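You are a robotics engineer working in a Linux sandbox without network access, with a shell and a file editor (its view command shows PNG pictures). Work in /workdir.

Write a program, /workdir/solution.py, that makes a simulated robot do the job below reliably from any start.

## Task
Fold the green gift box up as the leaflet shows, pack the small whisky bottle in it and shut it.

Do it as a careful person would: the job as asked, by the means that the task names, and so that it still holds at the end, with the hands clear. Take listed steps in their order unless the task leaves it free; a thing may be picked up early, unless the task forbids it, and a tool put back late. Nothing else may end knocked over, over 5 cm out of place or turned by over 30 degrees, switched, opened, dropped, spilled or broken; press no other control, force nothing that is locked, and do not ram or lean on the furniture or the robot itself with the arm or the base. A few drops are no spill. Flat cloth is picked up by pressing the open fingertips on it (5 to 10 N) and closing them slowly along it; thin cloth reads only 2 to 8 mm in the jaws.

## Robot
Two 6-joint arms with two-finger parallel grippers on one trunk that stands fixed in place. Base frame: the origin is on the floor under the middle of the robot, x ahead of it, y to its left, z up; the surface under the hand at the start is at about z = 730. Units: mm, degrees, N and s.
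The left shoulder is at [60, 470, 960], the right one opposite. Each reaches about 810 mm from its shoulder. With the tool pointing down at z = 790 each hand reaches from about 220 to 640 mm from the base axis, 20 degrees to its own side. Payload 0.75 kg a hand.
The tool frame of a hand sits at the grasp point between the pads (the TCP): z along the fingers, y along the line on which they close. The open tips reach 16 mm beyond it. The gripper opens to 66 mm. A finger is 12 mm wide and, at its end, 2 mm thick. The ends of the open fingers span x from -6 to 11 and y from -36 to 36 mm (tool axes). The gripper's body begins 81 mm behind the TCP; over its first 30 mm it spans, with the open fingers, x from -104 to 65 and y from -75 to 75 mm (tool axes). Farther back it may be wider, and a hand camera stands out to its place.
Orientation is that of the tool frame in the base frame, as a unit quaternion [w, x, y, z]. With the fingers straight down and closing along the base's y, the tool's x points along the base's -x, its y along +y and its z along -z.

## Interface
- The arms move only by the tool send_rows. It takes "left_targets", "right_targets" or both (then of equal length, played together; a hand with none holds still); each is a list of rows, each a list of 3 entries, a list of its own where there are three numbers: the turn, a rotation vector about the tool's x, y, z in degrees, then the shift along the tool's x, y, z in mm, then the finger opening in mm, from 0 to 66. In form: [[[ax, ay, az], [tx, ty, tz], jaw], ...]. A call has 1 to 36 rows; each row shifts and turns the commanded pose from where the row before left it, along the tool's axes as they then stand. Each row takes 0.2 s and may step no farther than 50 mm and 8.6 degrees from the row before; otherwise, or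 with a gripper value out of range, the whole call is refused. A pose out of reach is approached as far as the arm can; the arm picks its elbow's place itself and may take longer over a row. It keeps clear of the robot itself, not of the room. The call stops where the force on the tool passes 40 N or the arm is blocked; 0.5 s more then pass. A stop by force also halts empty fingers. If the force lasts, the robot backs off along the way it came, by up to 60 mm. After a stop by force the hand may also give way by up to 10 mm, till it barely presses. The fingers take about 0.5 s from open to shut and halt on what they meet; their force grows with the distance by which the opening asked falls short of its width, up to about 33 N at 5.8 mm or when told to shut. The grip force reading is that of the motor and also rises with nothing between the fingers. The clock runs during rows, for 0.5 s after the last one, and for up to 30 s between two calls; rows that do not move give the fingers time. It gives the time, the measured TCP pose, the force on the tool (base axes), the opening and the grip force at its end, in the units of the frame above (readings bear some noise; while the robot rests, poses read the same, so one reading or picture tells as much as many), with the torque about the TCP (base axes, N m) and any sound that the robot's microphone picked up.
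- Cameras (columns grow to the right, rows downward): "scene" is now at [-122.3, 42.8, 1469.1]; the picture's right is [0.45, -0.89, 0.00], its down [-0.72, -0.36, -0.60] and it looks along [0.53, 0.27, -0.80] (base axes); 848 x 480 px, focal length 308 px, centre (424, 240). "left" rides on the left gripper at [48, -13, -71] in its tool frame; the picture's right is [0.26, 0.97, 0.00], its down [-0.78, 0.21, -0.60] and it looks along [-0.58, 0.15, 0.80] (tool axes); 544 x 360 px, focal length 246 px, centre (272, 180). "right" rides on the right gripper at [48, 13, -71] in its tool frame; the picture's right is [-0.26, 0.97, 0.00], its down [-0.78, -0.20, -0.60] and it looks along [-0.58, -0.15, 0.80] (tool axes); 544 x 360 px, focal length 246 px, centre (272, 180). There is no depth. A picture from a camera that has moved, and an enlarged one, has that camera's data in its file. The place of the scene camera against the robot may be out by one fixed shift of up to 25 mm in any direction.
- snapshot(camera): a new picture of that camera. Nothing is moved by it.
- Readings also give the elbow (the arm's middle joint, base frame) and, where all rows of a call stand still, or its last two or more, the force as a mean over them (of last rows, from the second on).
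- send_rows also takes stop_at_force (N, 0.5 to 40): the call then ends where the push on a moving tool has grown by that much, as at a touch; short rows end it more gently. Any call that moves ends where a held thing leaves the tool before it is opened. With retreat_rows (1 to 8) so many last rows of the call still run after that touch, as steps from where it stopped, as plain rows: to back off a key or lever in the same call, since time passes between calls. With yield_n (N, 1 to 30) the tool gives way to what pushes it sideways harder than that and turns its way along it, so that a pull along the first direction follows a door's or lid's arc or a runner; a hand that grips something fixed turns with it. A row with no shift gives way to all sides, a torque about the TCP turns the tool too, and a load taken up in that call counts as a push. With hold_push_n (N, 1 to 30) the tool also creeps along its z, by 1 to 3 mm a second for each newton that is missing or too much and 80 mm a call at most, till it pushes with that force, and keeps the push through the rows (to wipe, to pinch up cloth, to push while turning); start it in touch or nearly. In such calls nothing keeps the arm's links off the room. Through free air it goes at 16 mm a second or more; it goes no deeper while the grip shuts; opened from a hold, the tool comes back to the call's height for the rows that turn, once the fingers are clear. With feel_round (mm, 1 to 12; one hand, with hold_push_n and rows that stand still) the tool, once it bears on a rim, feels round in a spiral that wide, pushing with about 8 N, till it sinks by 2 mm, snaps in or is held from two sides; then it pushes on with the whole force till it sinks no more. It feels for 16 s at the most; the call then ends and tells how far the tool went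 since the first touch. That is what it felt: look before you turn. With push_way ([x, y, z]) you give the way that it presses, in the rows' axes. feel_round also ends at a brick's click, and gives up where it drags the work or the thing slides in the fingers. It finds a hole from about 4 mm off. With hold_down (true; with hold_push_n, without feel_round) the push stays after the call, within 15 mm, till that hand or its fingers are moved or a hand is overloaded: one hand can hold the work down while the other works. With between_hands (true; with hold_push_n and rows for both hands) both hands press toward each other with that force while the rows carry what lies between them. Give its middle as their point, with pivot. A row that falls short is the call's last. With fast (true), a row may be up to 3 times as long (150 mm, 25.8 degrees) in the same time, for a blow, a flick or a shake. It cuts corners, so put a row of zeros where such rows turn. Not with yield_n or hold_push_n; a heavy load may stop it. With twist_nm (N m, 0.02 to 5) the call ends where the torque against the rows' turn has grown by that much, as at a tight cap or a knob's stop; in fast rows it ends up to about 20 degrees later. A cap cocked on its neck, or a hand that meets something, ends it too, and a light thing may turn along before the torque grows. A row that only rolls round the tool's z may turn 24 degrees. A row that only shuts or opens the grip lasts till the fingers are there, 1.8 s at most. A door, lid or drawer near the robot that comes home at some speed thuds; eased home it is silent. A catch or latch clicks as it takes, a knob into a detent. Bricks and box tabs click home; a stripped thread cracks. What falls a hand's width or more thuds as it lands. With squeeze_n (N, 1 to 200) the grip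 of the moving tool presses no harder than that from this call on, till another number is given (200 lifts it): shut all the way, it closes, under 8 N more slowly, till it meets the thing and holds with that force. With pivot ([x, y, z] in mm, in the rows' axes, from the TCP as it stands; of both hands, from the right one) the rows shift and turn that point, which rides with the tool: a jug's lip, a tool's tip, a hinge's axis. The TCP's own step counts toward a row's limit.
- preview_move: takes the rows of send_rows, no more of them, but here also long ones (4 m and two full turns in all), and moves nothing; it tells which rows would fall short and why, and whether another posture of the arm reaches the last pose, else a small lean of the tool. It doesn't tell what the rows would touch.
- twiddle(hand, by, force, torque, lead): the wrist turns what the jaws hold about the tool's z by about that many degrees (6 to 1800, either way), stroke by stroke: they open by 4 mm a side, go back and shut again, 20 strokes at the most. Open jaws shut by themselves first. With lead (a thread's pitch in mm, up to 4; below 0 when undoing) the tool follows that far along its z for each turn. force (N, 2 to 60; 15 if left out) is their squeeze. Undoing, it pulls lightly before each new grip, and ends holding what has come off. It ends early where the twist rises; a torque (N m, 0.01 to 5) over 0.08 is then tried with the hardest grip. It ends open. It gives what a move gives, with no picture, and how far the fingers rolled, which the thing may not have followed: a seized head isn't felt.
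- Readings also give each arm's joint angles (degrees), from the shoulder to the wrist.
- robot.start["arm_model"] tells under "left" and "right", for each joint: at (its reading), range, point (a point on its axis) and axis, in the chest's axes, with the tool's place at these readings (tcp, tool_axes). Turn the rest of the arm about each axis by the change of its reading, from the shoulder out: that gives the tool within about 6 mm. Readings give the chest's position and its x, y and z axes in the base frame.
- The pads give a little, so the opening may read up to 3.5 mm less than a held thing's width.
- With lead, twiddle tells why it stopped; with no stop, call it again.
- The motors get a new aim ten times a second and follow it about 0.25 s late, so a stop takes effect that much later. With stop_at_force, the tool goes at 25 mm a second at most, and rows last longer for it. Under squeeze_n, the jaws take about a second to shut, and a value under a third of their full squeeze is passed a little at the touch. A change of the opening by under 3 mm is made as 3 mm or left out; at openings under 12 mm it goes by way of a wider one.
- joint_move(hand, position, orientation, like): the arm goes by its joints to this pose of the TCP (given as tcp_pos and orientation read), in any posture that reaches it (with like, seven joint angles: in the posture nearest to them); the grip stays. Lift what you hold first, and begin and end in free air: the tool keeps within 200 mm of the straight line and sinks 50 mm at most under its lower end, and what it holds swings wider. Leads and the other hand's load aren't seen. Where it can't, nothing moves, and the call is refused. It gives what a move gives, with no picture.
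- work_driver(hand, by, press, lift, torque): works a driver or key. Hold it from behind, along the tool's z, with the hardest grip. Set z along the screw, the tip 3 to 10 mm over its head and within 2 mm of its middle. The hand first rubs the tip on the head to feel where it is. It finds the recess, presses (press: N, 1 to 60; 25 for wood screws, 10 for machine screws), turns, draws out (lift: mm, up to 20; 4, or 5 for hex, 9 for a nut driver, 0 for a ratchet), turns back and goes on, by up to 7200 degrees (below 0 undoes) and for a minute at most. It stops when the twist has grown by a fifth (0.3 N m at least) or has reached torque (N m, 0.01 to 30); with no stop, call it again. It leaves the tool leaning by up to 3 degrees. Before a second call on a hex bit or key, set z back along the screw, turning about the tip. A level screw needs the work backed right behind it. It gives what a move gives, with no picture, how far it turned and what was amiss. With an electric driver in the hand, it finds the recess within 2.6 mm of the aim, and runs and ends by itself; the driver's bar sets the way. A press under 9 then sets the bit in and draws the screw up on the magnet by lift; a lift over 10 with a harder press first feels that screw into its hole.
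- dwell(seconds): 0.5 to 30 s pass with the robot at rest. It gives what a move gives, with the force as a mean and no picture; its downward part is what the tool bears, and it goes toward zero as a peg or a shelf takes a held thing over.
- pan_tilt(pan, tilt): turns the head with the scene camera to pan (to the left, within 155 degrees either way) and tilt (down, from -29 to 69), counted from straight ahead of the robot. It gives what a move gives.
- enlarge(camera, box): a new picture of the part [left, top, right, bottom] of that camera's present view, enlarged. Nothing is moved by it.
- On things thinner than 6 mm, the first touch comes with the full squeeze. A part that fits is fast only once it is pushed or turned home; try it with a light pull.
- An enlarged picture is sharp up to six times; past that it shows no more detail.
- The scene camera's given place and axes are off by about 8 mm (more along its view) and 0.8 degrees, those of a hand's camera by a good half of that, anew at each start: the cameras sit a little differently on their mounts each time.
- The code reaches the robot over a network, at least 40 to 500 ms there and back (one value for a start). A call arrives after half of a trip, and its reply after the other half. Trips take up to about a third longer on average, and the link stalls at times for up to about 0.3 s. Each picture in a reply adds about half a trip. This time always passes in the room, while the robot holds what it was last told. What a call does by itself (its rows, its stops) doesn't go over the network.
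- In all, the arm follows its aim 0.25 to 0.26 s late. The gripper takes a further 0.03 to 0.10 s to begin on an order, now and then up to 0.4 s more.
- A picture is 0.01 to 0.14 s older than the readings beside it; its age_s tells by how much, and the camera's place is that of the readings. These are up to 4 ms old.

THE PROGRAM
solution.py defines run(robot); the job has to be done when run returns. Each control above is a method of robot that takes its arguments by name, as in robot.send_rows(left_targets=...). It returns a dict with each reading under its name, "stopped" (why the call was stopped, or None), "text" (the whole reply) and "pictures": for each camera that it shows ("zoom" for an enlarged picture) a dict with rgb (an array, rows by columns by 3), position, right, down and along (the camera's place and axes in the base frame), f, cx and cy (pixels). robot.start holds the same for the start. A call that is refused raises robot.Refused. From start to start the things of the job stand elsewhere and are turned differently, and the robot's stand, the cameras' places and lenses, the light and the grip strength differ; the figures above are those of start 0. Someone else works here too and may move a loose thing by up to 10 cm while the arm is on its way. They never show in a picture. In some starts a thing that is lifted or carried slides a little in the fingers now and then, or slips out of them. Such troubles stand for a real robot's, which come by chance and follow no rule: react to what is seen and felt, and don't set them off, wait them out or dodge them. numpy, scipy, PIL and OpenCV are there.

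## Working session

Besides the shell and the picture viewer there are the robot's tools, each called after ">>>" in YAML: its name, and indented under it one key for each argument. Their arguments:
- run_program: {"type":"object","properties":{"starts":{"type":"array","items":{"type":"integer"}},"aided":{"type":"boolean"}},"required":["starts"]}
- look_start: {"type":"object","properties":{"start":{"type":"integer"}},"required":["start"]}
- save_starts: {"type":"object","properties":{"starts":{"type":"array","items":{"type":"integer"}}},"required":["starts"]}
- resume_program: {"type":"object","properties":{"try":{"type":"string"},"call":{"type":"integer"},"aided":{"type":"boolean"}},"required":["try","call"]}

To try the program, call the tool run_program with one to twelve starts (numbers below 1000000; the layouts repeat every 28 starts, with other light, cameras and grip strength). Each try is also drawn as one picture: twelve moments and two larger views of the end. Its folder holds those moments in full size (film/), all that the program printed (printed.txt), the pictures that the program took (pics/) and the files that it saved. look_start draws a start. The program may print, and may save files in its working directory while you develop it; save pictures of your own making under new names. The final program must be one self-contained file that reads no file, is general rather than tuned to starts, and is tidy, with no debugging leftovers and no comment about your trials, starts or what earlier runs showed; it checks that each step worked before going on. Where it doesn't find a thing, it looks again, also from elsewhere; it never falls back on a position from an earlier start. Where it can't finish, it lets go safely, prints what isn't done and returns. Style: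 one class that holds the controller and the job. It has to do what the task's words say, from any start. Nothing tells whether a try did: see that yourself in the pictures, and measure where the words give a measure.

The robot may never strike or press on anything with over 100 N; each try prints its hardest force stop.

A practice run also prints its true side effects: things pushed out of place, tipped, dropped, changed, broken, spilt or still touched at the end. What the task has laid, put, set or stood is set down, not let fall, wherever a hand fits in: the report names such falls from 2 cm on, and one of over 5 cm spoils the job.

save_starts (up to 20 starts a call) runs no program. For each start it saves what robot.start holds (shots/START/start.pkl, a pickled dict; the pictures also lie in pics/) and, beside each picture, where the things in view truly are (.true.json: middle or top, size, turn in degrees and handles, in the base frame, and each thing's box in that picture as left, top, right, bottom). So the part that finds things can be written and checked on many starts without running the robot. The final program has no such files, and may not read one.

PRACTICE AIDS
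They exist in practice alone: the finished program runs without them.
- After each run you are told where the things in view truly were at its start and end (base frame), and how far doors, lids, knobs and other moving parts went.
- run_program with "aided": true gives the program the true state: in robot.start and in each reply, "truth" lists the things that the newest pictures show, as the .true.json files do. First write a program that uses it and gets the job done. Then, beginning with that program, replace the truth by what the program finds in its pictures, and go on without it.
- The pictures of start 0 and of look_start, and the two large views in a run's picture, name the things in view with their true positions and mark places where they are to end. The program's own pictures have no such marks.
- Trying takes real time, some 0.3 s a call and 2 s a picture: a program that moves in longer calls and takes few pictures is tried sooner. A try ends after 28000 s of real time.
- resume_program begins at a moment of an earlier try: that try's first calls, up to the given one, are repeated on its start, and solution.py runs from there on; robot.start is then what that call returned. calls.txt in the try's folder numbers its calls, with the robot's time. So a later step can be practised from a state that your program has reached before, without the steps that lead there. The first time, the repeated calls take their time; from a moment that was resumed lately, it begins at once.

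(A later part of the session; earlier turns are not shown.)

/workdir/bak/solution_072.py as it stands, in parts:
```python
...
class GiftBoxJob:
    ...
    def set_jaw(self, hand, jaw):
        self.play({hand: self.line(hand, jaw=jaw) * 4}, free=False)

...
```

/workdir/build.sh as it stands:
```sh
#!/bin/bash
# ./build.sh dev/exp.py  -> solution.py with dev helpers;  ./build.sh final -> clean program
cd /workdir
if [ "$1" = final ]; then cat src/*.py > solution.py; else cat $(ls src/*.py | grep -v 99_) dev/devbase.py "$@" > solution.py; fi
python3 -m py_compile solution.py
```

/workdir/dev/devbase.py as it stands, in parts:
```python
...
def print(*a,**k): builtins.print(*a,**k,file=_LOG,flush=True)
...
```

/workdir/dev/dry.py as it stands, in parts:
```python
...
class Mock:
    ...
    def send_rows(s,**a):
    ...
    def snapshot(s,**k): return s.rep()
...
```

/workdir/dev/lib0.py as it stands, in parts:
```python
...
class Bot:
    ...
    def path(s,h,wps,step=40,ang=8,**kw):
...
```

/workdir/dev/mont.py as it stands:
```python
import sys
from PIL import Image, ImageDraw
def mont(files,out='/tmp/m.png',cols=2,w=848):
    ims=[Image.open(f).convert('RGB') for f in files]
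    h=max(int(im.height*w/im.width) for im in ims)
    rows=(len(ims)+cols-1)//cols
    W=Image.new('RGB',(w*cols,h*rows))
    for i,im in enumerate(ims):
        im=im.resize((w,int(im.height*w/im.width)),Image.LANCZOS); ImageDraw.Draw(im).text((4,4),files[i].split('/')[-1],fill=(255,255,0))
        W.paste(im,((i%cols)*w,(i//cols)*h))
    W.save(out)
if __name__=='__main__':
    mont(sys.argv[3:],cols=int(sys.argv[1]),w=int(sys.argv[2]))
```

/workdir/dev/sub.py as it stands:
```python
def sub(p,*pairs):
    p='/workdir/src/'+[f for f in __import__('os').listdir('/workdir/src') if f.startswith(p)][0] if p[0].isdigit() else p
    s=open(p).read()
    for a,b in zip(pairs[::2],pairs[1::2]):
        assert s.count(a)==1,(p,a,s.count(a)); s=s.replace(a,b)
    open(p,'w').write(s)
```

>>> resume_program:
  try: "072_start75"
  call: 37
  aided: true

```text
start 75: the program ran to its end; ended at 96 s after 1 calls; force stops 0; side effects: gift bottle is still touched; picture: runs/075_start75/film.png
truly, at the start (base frame, mm): green gift box middle [386.0, -105.0, 731.0], turned 157.0 degrees; small whisky bottle middle [426.0, 165.0, 796.0], turned 41.0 degrees; green gift box inside top [385.0, -109.0, 732.0], turned 157.0 degrees; green gift box left lid wing middle [409.0, -273.0, 731.0], turned to 0.0 degrees (shut 90.0, open 0.0); green gift box left back ear middle [450.0, -210.0, 731.0], turned to 0.0 degrees (shut 90.0, open 0.0); green gift box back wall middle [358.0, -171.0, 731.0], turned to -0.0 degrees (shut 90.0, open 0.0); green gift box lid middle [330.0, -236.0, 731.0], turned to -0.0 degrees (shut 90.0, open 0.0); green gift box left outer wall middle [480.0, -146.0, 731.0], turned to -0.0 degrees (shut 90.0, open 0.0); green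 gift box tuck flap middle [303.0, -299.0, 731.0], turned to -0.0 degrees (shut 90.0, open 0.0); green gift box left wall top middle [501.0, -155.0, 731.0], turned to -0.0 degrees (shut 90.0, open 0.0); green gift box left inner wall middle [522.0, -164.0, 731.0], turned to 0.0 degrees (shut 90.0, open 0.0); green gift box right lid wing middle [248.0, -204.0, 731.0], turned to 0.0 degrees (shut 90.0, open 0.0); green gift box right back ear middle [267.0, -130.0, 731.0], turned to 0.0 degrees (shut 90.0, open 0.0); green gift box left front ear middle [506.0, -80.0, 731.0], turned to -0.0 degrees (shut 90.0, open 0.0); green gift box front wall middle [415.0, -39.0, 731.0], turned to 0.0 degrees (shut 90.0, open 0.0); green gift box right outer wall middle [293.0, -65.0, 731.0], turned to -0.0 degrees (shut 90.0, open 0.0)
truly, at the end (base frame, mm): green gift box middle [386.0, -105.0, 731.0], turned 157.0 degrees; small whisky bottle middle [408.0, 240.0, 796.0], turned -27.0 degrees; green gift box inside top [385.0, -109.0, 732.0], turned 157.0 degrees; end post middle [496.0, 355.0, 753.0], turned 90.0 degrees; brass finial middle [313.0, 380.0, 743.0], turned 90.0 degrees; end post middle [496.0, 435.0, 753.0], turned 90.0 degrees; brass finial middle [313.0, 450.0, 743.0], turned 90.0 degrees; green gift box right front ear middle [322.0, -1.0, 731.0], turned to -0.0 degrees (shut 90.0, open 0.0); green gift box front wall middle [415.0, -39.0, 731.0], turned to 0.0 degrees (shut 90.0, open 0.0); green gift box tuck flap middle [303.0, -299.0, 731.0], turned to -0.0 degrees (shut 90.0, open 0.0); folded red t-shirt middle [452.0, -514.0, 759.0], turned -89.0 degrees; green gift box left lid wing middle [409.0, -273.0, 731.0], turned to 0.0 degrees (shut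 90.0, open 0.0); green gift box lid middle [330.0, -236.0, 731.0], turned to -0.0 degrees (shut 90.0, open 0.0); folded red t-shirt middle [469.0, -509.0, 739.0], turned -91.0 degrees; green gift box right wall top middle [271.0, -56.0, 731.0], turned to -0.0 degrees (shut 90.0, open 0.0); green gift box right outer wall middle [293.0, -65.0, 731.0], turned to -0.0 degrees (shut 90.0, open 0.0)
truly, parts that move: green gift box left lid wing turns from 90 (shut) to 0 (open) degrees: 0 at the start, 0 to 0 on the way, 0 at the end; green gift box left back ear turns from 90 (shut) to 0 (open) degrees: 0 at the start, 0 to 0 on the way, 0 at the end; green gift box back wall turns from 90 (shut) to 0 (open) degrees: -0 at the start, -0 to -0 on the way, -0 at the end; green gift box lid turns from 90 (shut) to 0 (open) degrees: -0 at the start, -0 to -0 on the way, -0 at the end; green gift box left outer wall turns from 90 (shut) to 0 (open) degrees: -0 at the start, -0 to -0 on the way, -0 at the end; green gift box tuck flap turns from 90 (shut) to 0 (open) degrees: -0 at the start, -0 to -0 on the way, -0 at the end; green gift box left wall top turns from 90 (shut) to 0 (open) degrees: -0 at the start, -0 to -0 on the way, -0 at the end; green gift box left inner wall turns from 90 (shut) to 0 (open) degrees: 0 at the start, 0 to 0 on the way, 0 at the end
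{'left_tcp_pos': [406.8, 236.8, 862.6], 'left_orientation': [0.011, 0.832, 0.554, -0.002], 'left_grip_width': 23.9, 'stopped': None} []
[{'name': 'small whisky bottle', 'centre': [408.0, 240.0, 796.0], 'size': [58.0, 29.0, 132.0], 'yaw': -27.0, 'tilt': 0, 'foot_top_z': [730.0, 862.0]}]
```

```bash
cd /workdir && cp bak/solution_072.py solution.py && ls runs | tail -3 && ls runs/07[45]_start75/pics
```

```text
073_start75
074_start75
075_start75
runs/074_start75/pics:
052_left.json
052_left.png

runs/075_start75/pics:
055_left.json
055_left.png
```

```bash
cd /workdir && cat > solution.py <<'EOF'
def run(robot):
    s = robot.start
    print({k: s[k] for k in ("left_tcp_pos", "left_orientation", "left_grip_width", "stopped")})
    r = robot.snapshot(camera="left")
    print([t for t in r.get("truth", []) if "whisky" in str(t)])
    robot.enlarge(camera="scene", box=[230, 165, 380, 250])
    for jaw in 28, 22, 0:
        r = robot.send_rows(left_targets=[[[0,0,0],[0,0,0],jaw]]*4)
        print(jaw, r["left_grip_width"], r["left_tcp_pos"])
        r = robot.snapshot(camera="left")
        print([t for t in r.get("truth", []) if "whisky" in str(t)])
        robot.enlarge(camera="scene", box=[230, 165, 380, 250])
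EOF
```

```text
(no output)
```

>>> resume_program:
  try: "072_start75"
  call: 39
  aided: true

```text
start 75: the program ran to its end; ended at 109 s after 11 calls; force stops 0; side effects: gift bottle is still touched; picture: runs/076_start75/film.png
truly, at the start (base frame, mm): green gift box middle [386.0, -105.0, 731.0], turned 157.0 degrees; small whisky bottle middle [426.0, 165.0, 796.0], turned 41.0 degrees; green gift box inside top [385.0, -109.0, 732.0], turned 157.0 degrees; green gift box left lid wing middle [409.0, -273.0, 731.0], turned to 0.0 degrees (shut 90.0, open 0.0); green gift box left back ear middle [450.0, -210.0, 731.0], turned to 0.0 degrees (shut 90.0, open 0.0); green gift box back wall middle [358.0, -171.0, 731.0], turned to -0.0 degrees (shut 90.0, open 0.0); green gift box lid middle [330.0, -236.0, 731.0], turned to -0.0 degrees (shut 90.0, open 0.0); green gift box left outer wall middle [480.0, -146.0, 731.0], turned to -0.0 degrees (shut 90.0, open 0.0); green gift box tuck flap middle [303.0, -299.0, 731.0], turned to -0.0 degrees (shut 90.0, open 0.0); green gift box left wall top middle [501.0, -155.0, 731.0], turned to -0.0 degrees (shut 90.0, open 0.0); green gift box left inner wall middle [522.0, -164.0, 731.0], turned to 0.0 degrees (shut 90.0, open 0.0); green gift box right lid wing middle [248.0, -204.0, 731.0], turned to 0.0 degrees (shut 90.0, open 0.0); green gift box right back ear middle [267.0, -130.0, 731.0], turned to 0.0 degrees (shut 90.0, open 0.0); green gift box left front ear middle [506.0, -80.0, 731.0], turned to -0.0 degrees (shut 90.0, open 0.0); green gift box front wall middle [415.0, -39.0, 731.0], turned to 0.0 degrees (shut 90.0, open 0.0); green gift box right outer wall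 middle [293.0, -65.0, 731.0], turned to -0.0 degrees (shut 90.0, open 0.0)
truly, at the end (base frame, mm): green gift box middle [386.0, -105.0, 731.0], turned 157.0 degrees; small whisky bottle middle [409.0, 240.0, 796.0], turned -27.0 degrees; green gift box inside top [385.0, -109.0, 732.0], turned 157.0 degrees; end post middle [496.0, 355.0, 753.0], turned 90.0 degrees; brass finial middle [313.0, 380.0, 743.0], turned 90.0 degrees; end post middle [496.0, 435.0, 753.0], turned 90.0 degrees; brass finial middle [313.0, 450.0, 743.0], turned 90.0 degrees; green gift box right front ear middle [322.0, -1.0, 731.0], turned to -0.0 degrees (shut 90.0, open 0.0); green gift box front wall middle [415.0, -39.0, 731.0], turned to 0.0 degrees (shut 90.0, open 0.0); green gift box tuck flap middle [303.0, -299.0, 731.0], turned to -0.0 degrees (shut 90.0, open 0.0); folded red t-shirt middle [452.0, -514.0, 759.0], turned -89.0 degrees; green gift box left lid wing middle [409.0, -273.0, 731.0], turned to 0.0 degrees (shut 90.0, open 0.0); green gift box lid middle [330.0, -236.0, 731.0], turned to -0.0 degrees (shut 90.0, open 0.0); folded red t-shirt middle [469.0, -509.0, 739.0], turned -91.0 degrees; green gift box right wall top middle [271.0, -56.0, 731.0], turned to -0.0 degrees (shut 90.0, open 0.0); green gift box right outer wall middle [293.0, -65.0, 731.0], turned to -0.0 degrees (shut 90.0, open 0.0)
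truly, parts that move: green gift box left lid wing turns from 90 (shut) to 0 (open) degrees: 0 at the start, 0 to 0 on the way, 0 at the end; green gift box left back ear turns from 90 (shut) to 0 (open) degrees: 0 at the start, 0 to 0 on the way, 0 at the end; green gift box back wall turns from 90 (shut) to 0 (open) degrees: -0 at the start, -0 to -0 on the way, -0 at the end; green gift box lid turns from 90 (shut) to 0 (open) degrees: -0 at the start, -0 to -0 on the way, -0 at the end; green gift box left outer wall turns from 90 (shut) to 0 (open) degrees: -0 at the start, -0 to -0 on the way, -0 at the end; green gift box tuck flap turns from 90 (shut) to 0 (open) degrees: -0 at the start, -0 to -0 on the way, -0 at the end; green gift box left wall top turns from 90 (shut) to 0 (open) degrees: -0 at the start, -0 to -0 on the way, -0 at the end; green gift box left inner wall turns from 90 (shut) to 0 (open) degrees: 0 at the start, 0 to 0 on the way, 0 at the end
{'left_tcp_pos': [413.0, 245.6, 860.0], 'left_orientation': [0.23, 0.754, 0.505, -0.351], 'left_grip_width': 49.8, 'stopped': None}
[{'name': 'small whisky bottle', 'centre': [408.0, 240.0, 796.0], 'size': [58.0, 29.0, 132.0], 'yaw': -27.0, 'tilt': 0, 'foot_top_z': [730.0, 862.0]}]
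28 27.9 [413.8, 244.8, 860.8]
[{'name': 'small whisky bottle', 'centre': [408.0, 240.0, 796.0], 'size': [58.0, 29.0, 132.0], 'yaw': -27.0, 'tilt': 0, 'foot_top_z': [730.0, 862.0]}]
22 24.2 [414.1, 245.1, 860.8]
[{'name': 'small whisky bottle', 'centre': [409.0, 240.0, 796.0], 'size': [58.0, 29.0, 132.0], 'yaw': -27.0, 'tilt': 1, 'foot_top_z': [730.0, 862.0]}]
0 23.9 [414.1, 245.1, 860.8]
[{'name': 'small whisky bottle', 'centre': [409.0, 240.0, 796.0], 'size': [58.0, 29.0, 132.0], 'yaw': -27.0, 'tilt': 1, 'foot_top_z': [730.0, 862.0]}]
```

```bash
cd /workdir && cp bak/solution_072.py solution.py && python3 dev/mont.py 2 560 runs/076_start75/pics/*.png
```

```text
(no output)
```

View /tmp/m.png

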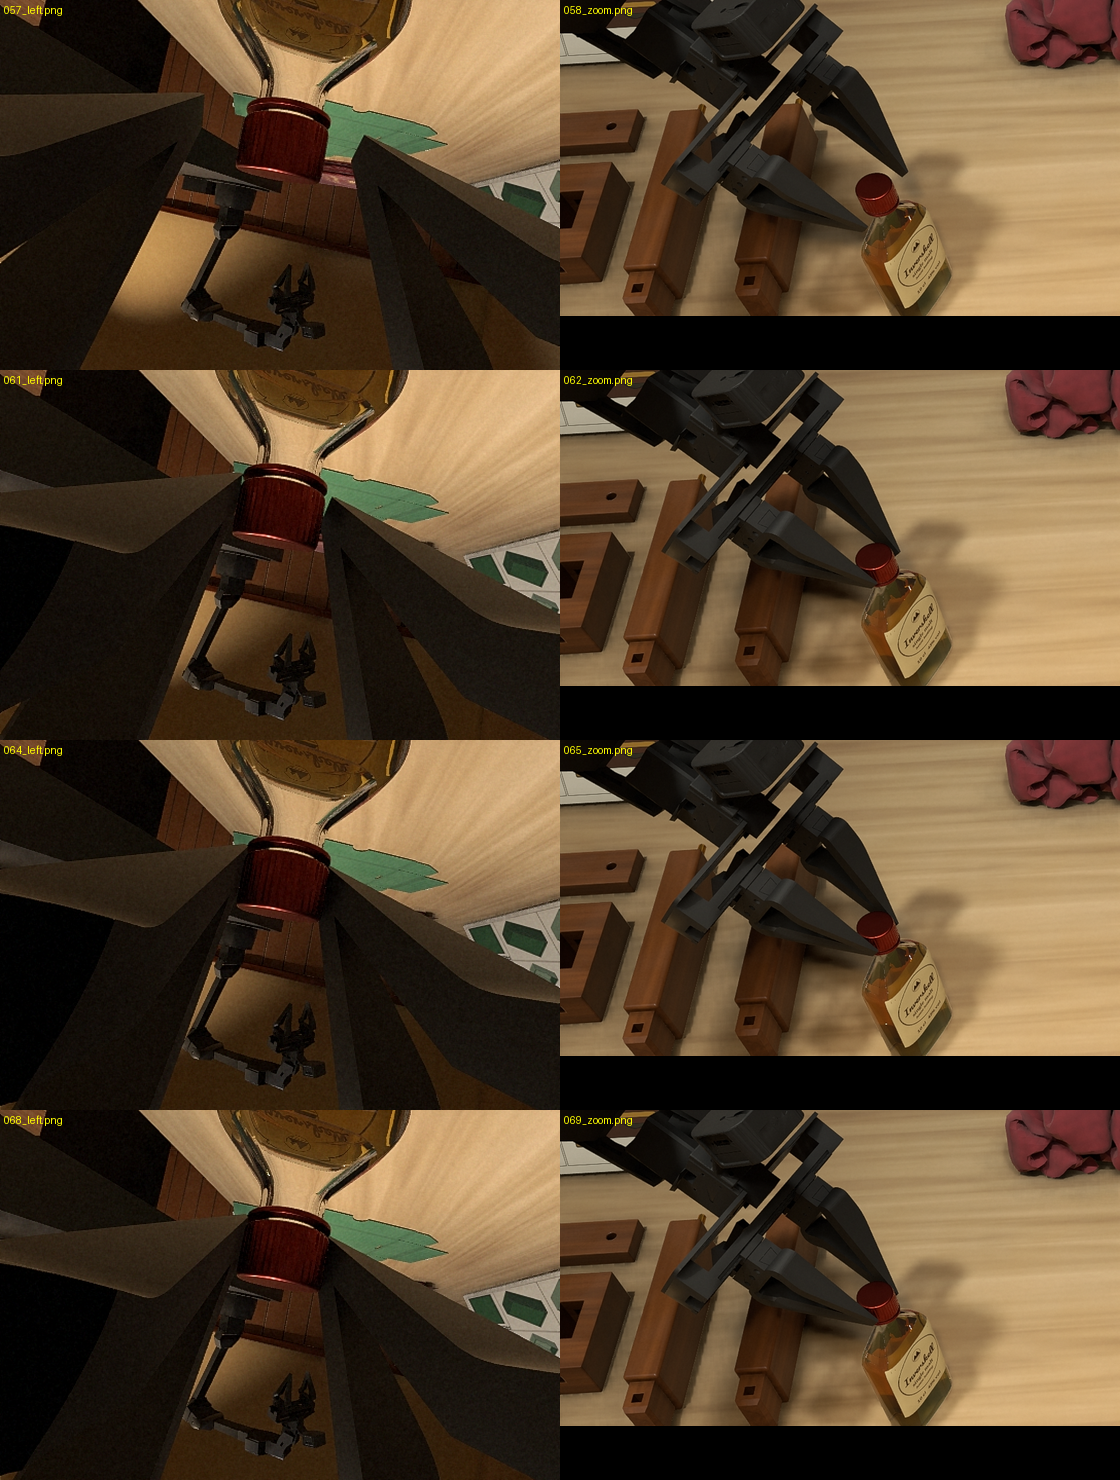

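```bash
cd /workdir && python3 - <<'EOF'
import sys; sys.path.insert(0,'dev')
from sub import sub
sub('35', '''        """Shuts the left hand on the bottle."""
        self.set_jaw("left", 0.)
''', '''        """Shuts the left hand on the bottle, in two stages, since fingers at full speed can flick it away."""
        self.set_jaw("left", high + 1.)
        self.set_jaw("left", 0.)
''', 'return cap + 6 * axes[:, 2], axes, jaw, np.zeros(3)', 'return cap + 8 * axes[:, 2], axes, jaw, np.zeros(3)')
EOF
./build.sh final; diff solution.py bak/solution_072.py; python3 -m py_compile solution.py && echo ok
```

```text
960,961c960
<         """Shuts the left hand on the bottle, in two stages, since fingers at full speed can flick it away."""
<         self.set_jaw("left", high + 1.)
---
>         """Shuts the left hand on the bottle."""
985c984
<             return cap + 8 * axes[:, 2], axes, jaw, np.zeros(3)
---
>             return cap + 6 * axes[:, 2], axes, jaw, np.zeros(3)
ok
```

>>> run_program:
  starts: [80,81,82,83,84,85,86,87,88,89,90,91]

```text
start 80: the program ran to its end; ended at 960 s after 481 calls; force stops 0; side effects: none; picture: runs/077_start80/film.png
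truly, at the start (base frame, mm): green gift box middle [354.0, -158.0, 731.0], turned -100.0 degrees; small whisky bottle middle [384.0, 145.0, 796.0], turned 61.0 degrees; green gift box inside top [358.0, -159.0, 732.0], turned -100.0 degrees; green gift box right back ear middle [406.0, -269.0, 731.0], turned to 0.0 degrees (shut 90.0, open 0.0); green gift box right lid wing middle [482.0, -269.0, 731.0], turned to 0.0 degrees (shut 90.0, open 0.0); green gift box right inner wall middle [328.0, -304.0, 731.0], turned to 0.0 degrees (shut 90.0, open 0.0); green gift box right wall top middle [332.0, -282.0, 731.0], turned to 0.0 degrees (shut 90.0, open 0.0); green gift box right outer wall middle [336.0, -259.0, 731.0], turned to -0.0 degrees (shut 90.0, open 0.0); green gift box back wall middle [425.0, -171.0, 731.0], turned to -0.0 degrees (shut 90.0, open 0.0); green gift box lid middle [495.0, -183.0, 731.0], turned to -0.0 degrees (shut 90.0, open 0.0); green gift box right front ear middle [267.0, -244.0, 731.0], turned to -0.0 degrees (shut 90.0, open 0.0); green gift box left inner wall middle [380.0, -12.0, 731.0], turned to 0.0 degrees (shut 90.0, open 0.0); green gift box tuck flap middle [561.0, -195.0, 731.0], turned to -0.0 degrees (shut 90.0, open 0.0); green gift box left wall top middle [376.0, -35.0, 731.0], turned to 0.0 degrees (shut 90.0, open 0.0); folded red t-shirt middle [402.0, -564.0, 759.0], turned -89.0 degrees; green gift box left front ear middle [302.0, -47.0, 731.0], turned to -0.0 degrees (shut 90.0, open 0.0)
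truly, at the end (base frame, mm): green gift box inside top [383.0, -3.0, 732.0], turned -90.0 degrees; end post middle [446.0, 305.0, 753.0], turned 90.0 degrees; brass finial middle [263.0, 330.0, 743.0], turned 90.0 degrees; green gift box right wall top middle [379.0, -82.0, 773.0], turned to 90.1 degrees (shut 90.0, open 0.0); end post middle [446.0, 385.0, 753.0], turned 90.0 degrees; green gift box left wall top middle [380.0, 76.0, 773.0], turned to 88.8 degrees (shut 90.0, open 0.0); green gift box right outer wall middle [379.0, -84.0, 752.0], turned to 89.3 degrees (shut 90.0, open 0.0); green gift box right lid wing middle [377.0, -76.0, 756.0], turned to 89.2 degrees (shut 90.0, open 0.0); green gift box right inner wall middle [379.0, -79.0, 753.0], turned to 89.0 degrees (shut 90.0, open 0.0); green gift box left outer wall middle [380.0, 78.0, 752.0], turned to 89.3 degrees (shut 90.0, open 0.0); green gift box left lid wing middle [378.0, 69.0, 756.0], turned to 89.4 degrees (shut 90.0, open 0.0); green gift box left inner wall middle [380.0, 73.0, 753.0], turned to 90.3 degrees (shut 90.0, open 0.0); brass finial middle [263.0, 400.0, 743.0], turned 90.0 degrees; green gift box lid middle [379.0, -3.0, 771.0], turned to 90.7 degrees (shut 90.0, open 0.0); green gift box tuck flap middle [330.0, -3.0, 751.0], turned to 88.7 degrees (shut 90.0, open 0.0); green gift box front wall middle [328.0, -3.0, 752.0], turned to 89.1 degrees (shut 90.0, open 0.0)
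truly, parts that move: green gift box right back ear turns from 90 (shut) to 0 (open) degrees: 0 at the start, -46 to 160.1 on the way, 89.4 at the end; green gift box right lid wing turns from 90 (shut) to 0 (open) degrees: 0 at the start, 0 to 172 on the way, 89.2 at the end; green gift box right inner wall turns from 90 (shut) to 0 (open) degrees: 0 at the start, -0.5 to 108.1 on the way, 89 at the end; green gift box right wall top turns from 90 (shut) to 0 (open) degrees: 0 at the start, -0.6 to 100.6 on the way, 90.1 at the end; green gift box right outer wall turns from 90 (shut) to 0 (open) degrees: -0 at the start, -0 to 90.3 on the way, 89.3 at the end; green gift box back wall turns from 90 (shut) to 0 (open) degrees: -0 at the start, -0 to 158.9 on the way, 91.4 at the end; green gift box lid turns from 90 (shut) to 0 (open) degrees: -0 at the start, -69.7 to 90.7 on the way, 90.7 at the end; green gift box right front ear turns from 90 (shut) to 0 (open) degrees: -0 at the start, -74.5 to 159.5 on the way, 89.4 at the end
The box is folded, packed and shut.

start 81: the program ran to its end; ended at 1124 s after 511 calls; force stops 0; side effects: none; picture: runs/077_start81/film.png
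truly, at the start (base frame, mm): green gift box middle [347.0, -29.0, 731.0], turned 175.0 degrees; small whisky bottle middle [361.0, 208.0, 796.0], turned 83.0 degrees; green gift box inside top [346.0, -33.0, 732.0], turned 175.0 degrees; green gift box back wall middle [340.0, -101.0, 731.0], turned to -0.0 degrees (shut 90.0, open 0.0); green gift box lid middle [334.0, -171.0, 731.0], turned to -0.0 degrees (shut 90.0, open 0.0); green gift box right back ear middle [241.0, -90.0, 731.0], turned to 0.0 degrees (shut 90.0, open 0.0); green gift box left back ear middle [440.0, -108.0, 731.0], turned to 0.0 degrees (shut 90.0, open 0.0); green gift box right lid wing middle [246.0, -166.0, 731.0], turned to 0.0 degrees (shut 90.0, open 0.0); green gift box left lid wing middle [421.0, -182.0, 731.0], turned to 0.0 degrees (shut 90.0, open 0.0); green gift box right outer wall middle [245.0, -20.0, 731.0], turned to -0.0 degrees (shut 90.0, open 0.0); green gift box left outer wall middle [448.0, -38.0, 731.0], turned to -0.0 degrees (shut 90.0, open 0.0); green gift box tuck flap middle [328.0, -239.0, 731.0], turned to -0.0 degrees (shut 90.0, open 0.0); green gift box front wall middle [353.0, 42.0, 731.0], turned to 0.0 degrees (shut 90.0, open 0.0); green gift box left wall top middle [471.0, -40.0, 731.0], turned to 0.0 degrees (shut 90.0, open 0.0); green gift box left inner wall middle [494.0, -42.0, 731.0], turned to 0.0 degrees (shut 90.0, open 0.0); green gift box right front ear middle [253.0, 50.0, 731.0], turned to -0.0 degrees (shut 90.0, open 0.0)
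truly, at the end (base frame, mm): green gift box middle [378.0, 14.0, 731.0], turned -91.0 degrees; green gift box inside top [382.0, 14.0, 732.0], turned -91.0 degrees; green gift box left wall top middle [380.0, 93.0, 773.0], turned to 89.5 degrees (shut 90.0, open 0.0); green gift box right wall top middle [377.0, -64.0, 773.0], turned to 92.0 degrees (shut 90.0, open 0.0); green gift box left outer wall middle [380.0, 95.0, 752.0], turned to 89.3 degrees (shut 90.0, open 0.0); end post middle [446.0, 405.0, 753.0], turned 90.0 degrees; green gift box left lid wing middle [378.0, 87.0, 756.0], turned to 90.8 degrees (shut 90.0, open 0.0); green gift box left inner wall middle [380.0, 90.0, 753.0], turned to 89.5 degrees (shut 90.0, open 0.0); green gift box right outer wall middle [376.0, -67.0, 752.0], turned to 89.3 degrees (shut 90.0, open 0.0); green gift box right lid wing middle [375.0, -58.0, 756.0], turned to 91.0 degrees (shut 90.0, open 0.0); green gift box right inner wall middle [377.0, -61.0, 752.0], turned to 87.0 degrees (shut 90.0, open 0.0); folded red t-shirt middle [402.0, -464.0, 759.0], turned -89.0 degrees; brass finial middle [263.0, 430.0, 743.0], turned 90.0 degrees; folded red t-shirt middle [419.0, -459.0, 739.0], turned -91.0 degrees; green gift box lid middle [379.0, 14.0, 771.0], turned to 90.7 degrees (shut 90.0, open 0.0); end post middle [446.0, 485.0, 753.0], turned 90.0 degrees
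truly, parts that move: green gift box back wall turns from 90 (shut) to 0 (open) degrees: -0 at the start, -0.3 to 167.2 on the way, 91.3 at the end; green gift box lid turns from 90 (shut) to 0 (open) degrees: -0 at the start, -69.7 to 90.7 on the way, 90.7 at the end; green gift box right back ear turns from 90 (shut) to 0 (open) degrees: 0 at the start, -80 to 166.1 on the way, 89.4 at the end; green gift box left back ear turns from 90 (shut) to 0 (open) degrees: 0 at the start, -80 to 159.8 on the way, 89.4 at the end; green gift box right lid wing turns from 90 (shut) to 0 (open) degrees: 0 at the start, -1.3 to 172 on the way, 91 at the end; green gift box left lid wing turns from 90 (shut) to 0 (open) degrees: 0 at the start, 0 to 172 on the way, 90.8 at the end; green gift box right outer wall turns from 90 (shut) to 0 (open) degrees: -0 at the start, -1.7 to 90.6 on the way, 89.3 at the end; green gift box left outer wall turns from 90 (shut) to 0 (open) degrees: -0 at the start, -0.1 to 90.6 on the way, 89.3 at the end
The box is folded, packed and shut.

start 82: the program ran to its end; ended at 1002 s after 514 calls; force stops 0; side effects: none; picture: runs/077_start82/film.png
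truly, at the start (base frame, mm): green gift box middle [465.0, -133.0, 731.0], turned -179.0 degrees; small whisky bottle middle [488.0, 172.0, 796.0], turned 177.0 degrees; green gift box inside top [466.0, -137.0, 732.0], turned -179.0 degrees; green gift box lid middle [468.0, -275.0, 731.0], turned to -0.0 degrees (shut 90.0, open 0.0); green gift box right lid wing middle [380.0, -279.0, 731.0], turned to 0.0 degrees (shut 90.0, open 0.0); green gift box tuck flap middle [468.0, -343.0, 731.0], turned to -0.0 degrees (shut 90.0, open 0.0); green gift box back wall middle [467.0, -205.0, 731.0], turned to -0.0 degrees (shut 90.0, open 0.0); green gift box left lid wing middle [555.0, -277.0, 731.0], turned to 0.0 degrees (shut 90.0, open 0.0); green gift box right back ear middle [367.0, -204.0, 731.0], turned to 0.0 degrees (shut 90.0, open 0.0); green gift box left back ear middle [566.0, -201.0, 731.0], turned to 0.0 degrees (shut 90.0, open 0.0); green stopper middle [363.0, 745.0, 764.0], turned 90.0 degrees; green gift box right outer wall middle [364.0, -134.0, 731.0], turned to -0.0 degrees (shut 90.0, open 0.0); red stopper middle [363.0, 805.0, 764.0], turned 90.0 degrees; green gift box right wall top middle [340.0, -134.0, 731.0], turned to 0.0 degrees (shut 90.0, open 0.0); brass peg middle [385.0, 618.0, 746.0], turned 90.0 degrees; green gift box left outer wall middle [567.0, -131.0, 731.0], turned to -0.0 degrees (shut 90.0, open 0.0)
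truly, at the end (base frame, mm): green gift box inside top [381.0, -3.0, 732.0], turned -92.0 degrees; brass finial middle [363.0, 330.0, 743.0], turned 90.0 degrees; green gift box right wall top middle [374.0, -81.0, 773.0], turned to 89.7 degrees (shut 90.0, open 0.0); brass finial middle [363.0, 400.0, 743.0], turned 90.0 degrees; green gift box left wall top middle [381.0, 76.0, 773.0], turned to 89.2 degrees (shut 90.0, open 0.0); green gift box right outer wall middle [374.0, -84.0, 752.0], turned to 89.3 degrees (shut 90.0, open 0.0); green gift box right inner wall middle [374.0, -78.0, 753.0], turned to 89.3 degrees (shut 90.0, open 0.0); green gift box right lid wing middle [372.0, -75.0, 756.0], turned to 91.8 degrees (shut 90.0, open 0.0); end post middle [546.0, 305.0, 753.0], turned 90.0 degrees; green gift box left outer wall middle [381.0, 78.0, 752.0], turned to 89.3 degrees (shut 90.0, open 0.0); green gift box left lid wing middle [378.0, 70.0, 756.0], turned to 89.1 degrees (shut 90.0, open 0.0); green gift box left inner wall middle [380.0, 73.0, 753.0], turned to 89.8 degrees (shut 90.0, open 0.0); end post middle [546.0, 385.0, 753.0], turned 90.0 degrees; green gift box lid middle [377.0, -3.0, 771.0], turned to 91.2 degrees (shut 90.0, open 0.0); green gift box back wall middle [428.0, -5.0, 752.0], turned to 91.3 degrees (shut 90.0, open 0.0); green gift box front wall middle [326.0, 0.0, 752.0], turned to 89.3 degrees (shut 90.0, open 0.0)
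truly, parts that move: green gift box lid turns from 90 (shut) to 0 (open) degrees: -0 at the start, -70.1 to 91.2 on the way, 91.2 at the end; green gift box right lid wing turns from 90 (shut) to 0 (open) degrees: 0 at the start, -0.3 to 172 on the way, 91.8 at the end; green gift box tuck flap turns from 90 (shut) to 0 (open) degrees: -0 at the start, -0 to 107.1 on the way, 88.2 at the end; green gift box back wall turns from 90 (shut) to 0 (open) degrees: -0 at the start, -0 to 166.1 on the way, 91.3 at the end; green gift box left lid wing turns from 90 (shut) to 0 (open) degrees: 0 at the start, 0 to 166.9 on the way, 89.1 at the end; green gift box right back ear turns from 90 (shut) to 0 (open) degrees: 0 at the start, -72.6 to 160.7 on the way, 89.4 at the end; green gift box left back ear turns from 90 (shut) to 0 (open) degrees: 0 at the start, -72.6 to 164.5 on the way, 89.4 at the end; green gift box right outer wall turns from 90 (shut) to 0 (open) degrees: -0 at the start, -0.5 to 90.4 on the way, 89.3 at the end
The box is folded, packed and shut.

start 83: the program ran to its end; ended at 1083 s after 512 calls; force stops 0; side effects: none; picture: runs/077_start83/film.png
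truly, at the start (base frame, mm): green gift box middle [431.0, -166.0, 731.0], turned 26.0 degrees; small whisky bottle middle [455.0, 108.0, 796.0], turned 71.0 degrees; green gift box inside top [429.0, -162.0, 732.0], turned 26.0 degrees; green gift box right lid wing middle [447.0, 3.0, 731.0], turned to 0.0 degrees (shut 90.0, open 0.0); green gift box tuck flap middle [340.0, 24.0, 731.0], turned to -0.0 degrees (shut 90.0, open 0.0); green gift box lid middle [369.0, -37.0, 731.0], turned to -0.0 degrees (shut 90.0, open 0.0); green gift box right back ear middle [490.0, -59.0, 731.0], turned to 0.0 degrees (shut 90.0, open 0.0); green gift box back wall middle [399.0, -101.0, 731.0], turned to -0.0 degrees (shut 90.0, open 0.0); green gift box left lid wing middle [289.0, -72.0, 731.0], turned to 0.0 degrees (shut 90.0, open 0.0); green gift box left wall top middle [318.0, -220.0, 731.0], turned to -0.0 degrees (shut 90.0, open 0.0); green gift box left outer wall middle [339.0, -210.0, 731.0], turned to -0.0 degrees (shut 90.0, open 0.0); green gift box left front ear middle [371.0, -272.0, 731.0], turned to -0.0 degrees (shut 90.0, open 0.0); green gift box left inner wall middle [297.0, -230.0, 731.0], turned to -0.0 degrees (shut 90.0, open 0.0); green gift box right outer wall middle [523.0, -122.0, 731.0], turned to -0.0 degrees (shut 90.0, open 0.0); green gift box right wall top middle [544.0, -112.0, 731.0], turned to -0.0 degrees (shut 90.0, open 0.0); green gift box left back ear middle [310.0, -145.0, 731.0], turned to 0.0 degrees (shut 90.0, open 0.0)
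truly, at the end (base frame, mm): green gift box inside top [390.0, -8.0, 732.0], turned -88.0 degrees; brass finial middle [363.0, 330.0, 743.0], turned 90.0 degrees; green gift box right wall top middle [389.0, -86.0, 773.0], turned to 91.3 degrees (shut 90.0, open 0.0); brass finial middle [363.0, 400.0, 743.0], turned 90.0 degrees; green gift box left wall top middle [383.0, 71.0, 773.0], turned to 89.0 degrees (shut 90.0, open 0.0); green gift box right outer wall middle [389.0, -89.0, 752.0], turned to 89.3 degrees (shut 90.0, open 0.0); green gift box right lid wing middle [387.0, -80.0, 756.0], turned to 89.5 degrees (shut 90.0, open 0.0); green gift box right inner wall middle [389.0, -84.0, 752.0], turned to 87.7 degrees (shut 90.0, open 0.0); end post middle [546.0, 305.0, 753.0], turned 90.0 degrees; green gift box left outer wall middle [383.0, 73.0, 752.0], turned to 89.3 degrees (shut 90.0, open 0.0); green gift box left lid wing middle [382.0, 65.0, 756.0], turned to 89.6 degrees (shut 90.0, open 0.0); green gift box left inner wall middle [383.0, 68.0, 753.0], turned to 90.0 degrees (shut 90.0, open 0.0); end post middle [546.0, 385.0, 753.0], turned 90.0 degrees; green gift box lid middle [387.0, -8.0, 771.0], turned to 91.3 degrees (shut 90.0, open 0.0); green gift box front wall middle [335.0, -10.0, 752.0], turned to 89.3 degrees (shut 90.0, open 0.0); green gift box tuck flap middle [337.0, -10.0, 751.0], turned to 88.0 degrees (shut 90.0, open 0.0)
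truly, parts that move: green gift box right lid wing turns from 90 (shut) to 0 (open) degrees: 0 at the start, 0 to 172 on the way, 89.5 at the end; green gift box tuck flap turns from 90 (shut) to 0 (open) degrees: -0 at the start, -0 to 108.2 on the way, 88 at the end; green gift box lid turns from 90 (shut) to 0 (open) degrees: -0 at the start, -69 to 91.3 on the way, 91.3 at the end; green gift box right back ear turns from 90 (shut) to 0 (open) degrees: 0 at the start, -74.3 to 162.2 on the way, 89.4 at the end; green gift box back wall turns from 90 (shut) to 0 (open) degrees: -0 at the start, -0.2 to 165.9 on the way, 91.1 at the end; green gift box left lid wing turns from 90 (shut) to 0 (open) degrees: 0 at the start, 0 to 169.9 on the way, 89.6 at the end; green gift box left wall top turns from 90 (shut) to 0 (open) degrees: -0 at the start, -0.4 to 102.8 on the way, 89 at the end; green gift box left outer wall turns from 90 (shut) to 0 (open) degrees: -0 at the start, -0.1 to 90.5 on the way, 89.3 at the end
The box is folded, packed and shut.

start 84: the program ran to its end; ended at 1102 s after 473 calls; force stops 0; side effects: none; picture: runs/077_start84/film.png
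truly, at the start (base frame, mm): green gift box middle [355.0, -67.0, 731.0], turned -60.0 degrees; small whisky bottle middle [421.0, 194.0, 796.0], turned 76.0 degrees; green gift box inside top [359.0, -65.0, 732.0], turned -60.0 degrees; green gift box left lid wing middle [438.0, 81.0, 731.0], turned to 0.0 degrees (shut 90.0, open 0.0); green gift box left back ear middle [367.0, 55.0, 731.0], turned to 0.0 degrees (shut 90.0, open 0.0); green gift box left inner wall middle [282.0, 62.0, 731.0], turned to 0.0 degrees (shut 90.0, open 0.0); green gift box left wall top middle [293.0, 42.0, 731.0], turned to 0.0 degrees (shut 90.0, open 0.0); green gift box left outer wall middle [305.0, 22.0, 731.0], turned to -0.0 degrees (shut 90.0, open 0.0); green gift box front wall middle [293.0, -102.0, 731.0], turned to 0.0 degrees (shut 90.0, open 0.0); green gift box right front ear middle [344.0, -188.0, 731.0], turned to -0.0 degrees (shut 90.0, open 0.0); green gift box lid middle [479.0, 4.0, 731.0], turned to -0.0 degrees (shut 90.0, open 0.0); green gift box right outer wall middle [406.0, -155.0, 731.0], turned to -0.0 degrees (shut 90.0, open 0.0); green gift box back wall middle [418.0, -31.0, 731.0], turned to -0.0 degrees (shut 90.0, open 0.0); green gift box right wall top middle [418.0, -175.0, 731.0], turned to 0.0 degrees (shut 90.0, open 0.0); green gift box tuck flap middle [538.0, 38.0, 731.0], turned to -0.0 degrees (shut 90.0, open 0.0); green gift box right inner wall middle [429.0, -195.0, 731.0], turned to 0.0 degrees (shut 90.0, open 0.0)
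truly, at the end (base frame, mm): green gift box inside top [380.0, 19.0, 732.0], turned -89.0 degrees; green gift box left wall top middle [374.0, 98.0, 773.0], turned to 89.3 degrees (shut 90.0, open 0.0); brass finial middle [313.0, 380.0, 743.0], turned 90.0 degrees; end post middle [496.0, 355.0, 753.0], turned 90.0 degrees; green gift box left outer wall middle [374.0, 100.0, 752.0], turned to 89.3 degrees (shut 90.0, open 0.0); green gift box left lid wing middle [372.0, 91.0, 756.0], turned to 91.3 degrees (shut 90.0, open 0.0); green gift box left inner wall middle [374.0, 95.0, 753.0], turned to 89.7 degrees (shut 90.0, open 0.0); green gift box right wall top middle [378.0, -60.0, 773.0], turned to 88.5 degrees (shut 90.0, open 0.0); green gift box right outer wall middle [378.0, -62.0, 752.0], turned to 89.3 degrees (shut 90.0, open 0.0); green gift box right inner wall middle [378.0, -57.0, 753.0], turned to 90.5 degrees (shut 90.0, open 0.0); green gift box right lid wing middle [376.0, -53.0, 756.0], turned to 91.4 degrees (shut 90.0, open 0.0); brass finial middle [313.0, 450.0, 743.0], turned 90.0 degrees; end post middle [496.0, 435.0, 753.0], turned 90.0 degrees; green gift box lid middle [376.0, 19.0, 771.0], turned to 90.9 degrees (shut 90.0, open 0.0); green gift box front wall middle [325.0, 18.0, 752.0], turned to 89.1 degrees (shut 90.0, open 0.0); green gift box tuck flap middle [327.0, 17.0, 751.0], turned to 88.5 degrees (shut 90.0, open 0.0)
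truly, parts that move: green gift box left lid wing turns from 90 (shut) to 0 (open) degrees: 0 at the start, 0 to 172 on the way, 91.3 at the end; green gift box left back ear turns from 90 (shut) to 0 (open) degrees: 0 at the start, -75.9 to 162.2 on the way, 89.4 at the end; green gift box left inner wall turns from 90 (shut) to 0 (open) degrees: 0 at the start, 0 to 107.5 on the way, 89.7 at the end; green gift box left wall top turns from 90 (shut) to 0 (open) degrees: 0 at the start, -0.5 to 102.9 on the way, 89.3 at the end; green gift box left outer wall turns from 90 (shut) to 0 (open) degrees: -0 at the start, -0.1 to 90.5 on the way, 89.3 at the end; green gift box front wall turns from 90 (shut) to 0 (open) degrees: 0 at the start, 0 to 163.1 on the way, 89.1 at the end; green gift box right front ear turns from 90 (shut) to 0 (open) degrees: -0 at the start, -76.3 to 159.9 on the way, 89.4 at the end; green gift box lid turns from 90 (shut) to 0 (open) degrees: -0 at the start, -69.1 to 90.9 on the way, 90.9 at the end
The box is folded, packed and shut.

start 85: the program ran to its end; ended at 1054 s after 466 calls; force stops 0; side effects: none; picture: runs/077_start85/film.png
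truly, at the start (base frame, mm): green gift box middle [388.0, -128.0, 731.0], turned -101.0 degrees; small whisky bottle middle [384.0, 184.0, 796.0], turned 12.0 degrees; green gift box inside top [392.0, -128.0, 732.0], turned -101.0 degrees; green gift box right front ear middle [299.0, -212.0, 731.0], turned to -0.0 degrees (shut 90.0, open 0.0); green gift box front wall middle [317.0, -113.0, 731.0], turned to 0.0 degrees (shut 90.0, open 0.0); green gift box right outer wall middle [367.0, -228.0, 731.0], turned to -0.0 degrees (shut 90.0, open 0.0); green gift box right wall top middle [363.0, -250.0, 731.0], turned to 0.0 degrees (shut 90.0, open 0.0); green gift box right inner wall middle [358.0, -273.0, 731.0], turned to 0.0 degrees (shut 90.0, open 0.0); green gift box left inner wall middle [417.0, 17.0, 731.0], turned to 0.0 degrees (shut 90.0, open 0.0); green gift box left front ear middle [339.0, -16.0, 731.0], turned to -0.0 degrees (shut 90.0, open 0.0); green gift box left wall top middle [413.0, -5.0, 731.0], turned to 0.0 degrees (shut 90.0, open 0.0); green gift box right back ear middle [437.0, -240.0, 731.0], turned to 0.0 degrees (shut 90.0, open 0.0); green gift box back wall middle [458.0, -142.0, 731.0], turned to -0.0 degrees (shut 90.0, open 0.0); green gift box left outer wall middle [408.0, -28.0, 731.0], turned to -0.0 degrees (shut 90.0, open 0.0); green gift box left back ear middle [477.0, -44.0, 731.0], turned to 0.0 degrees (shut 90.0, open 0.0); green gift box right lid wing middle [513.0, -242.0, 731.0], turned to 0.0 degrees (shut 90.0, open 0.0)
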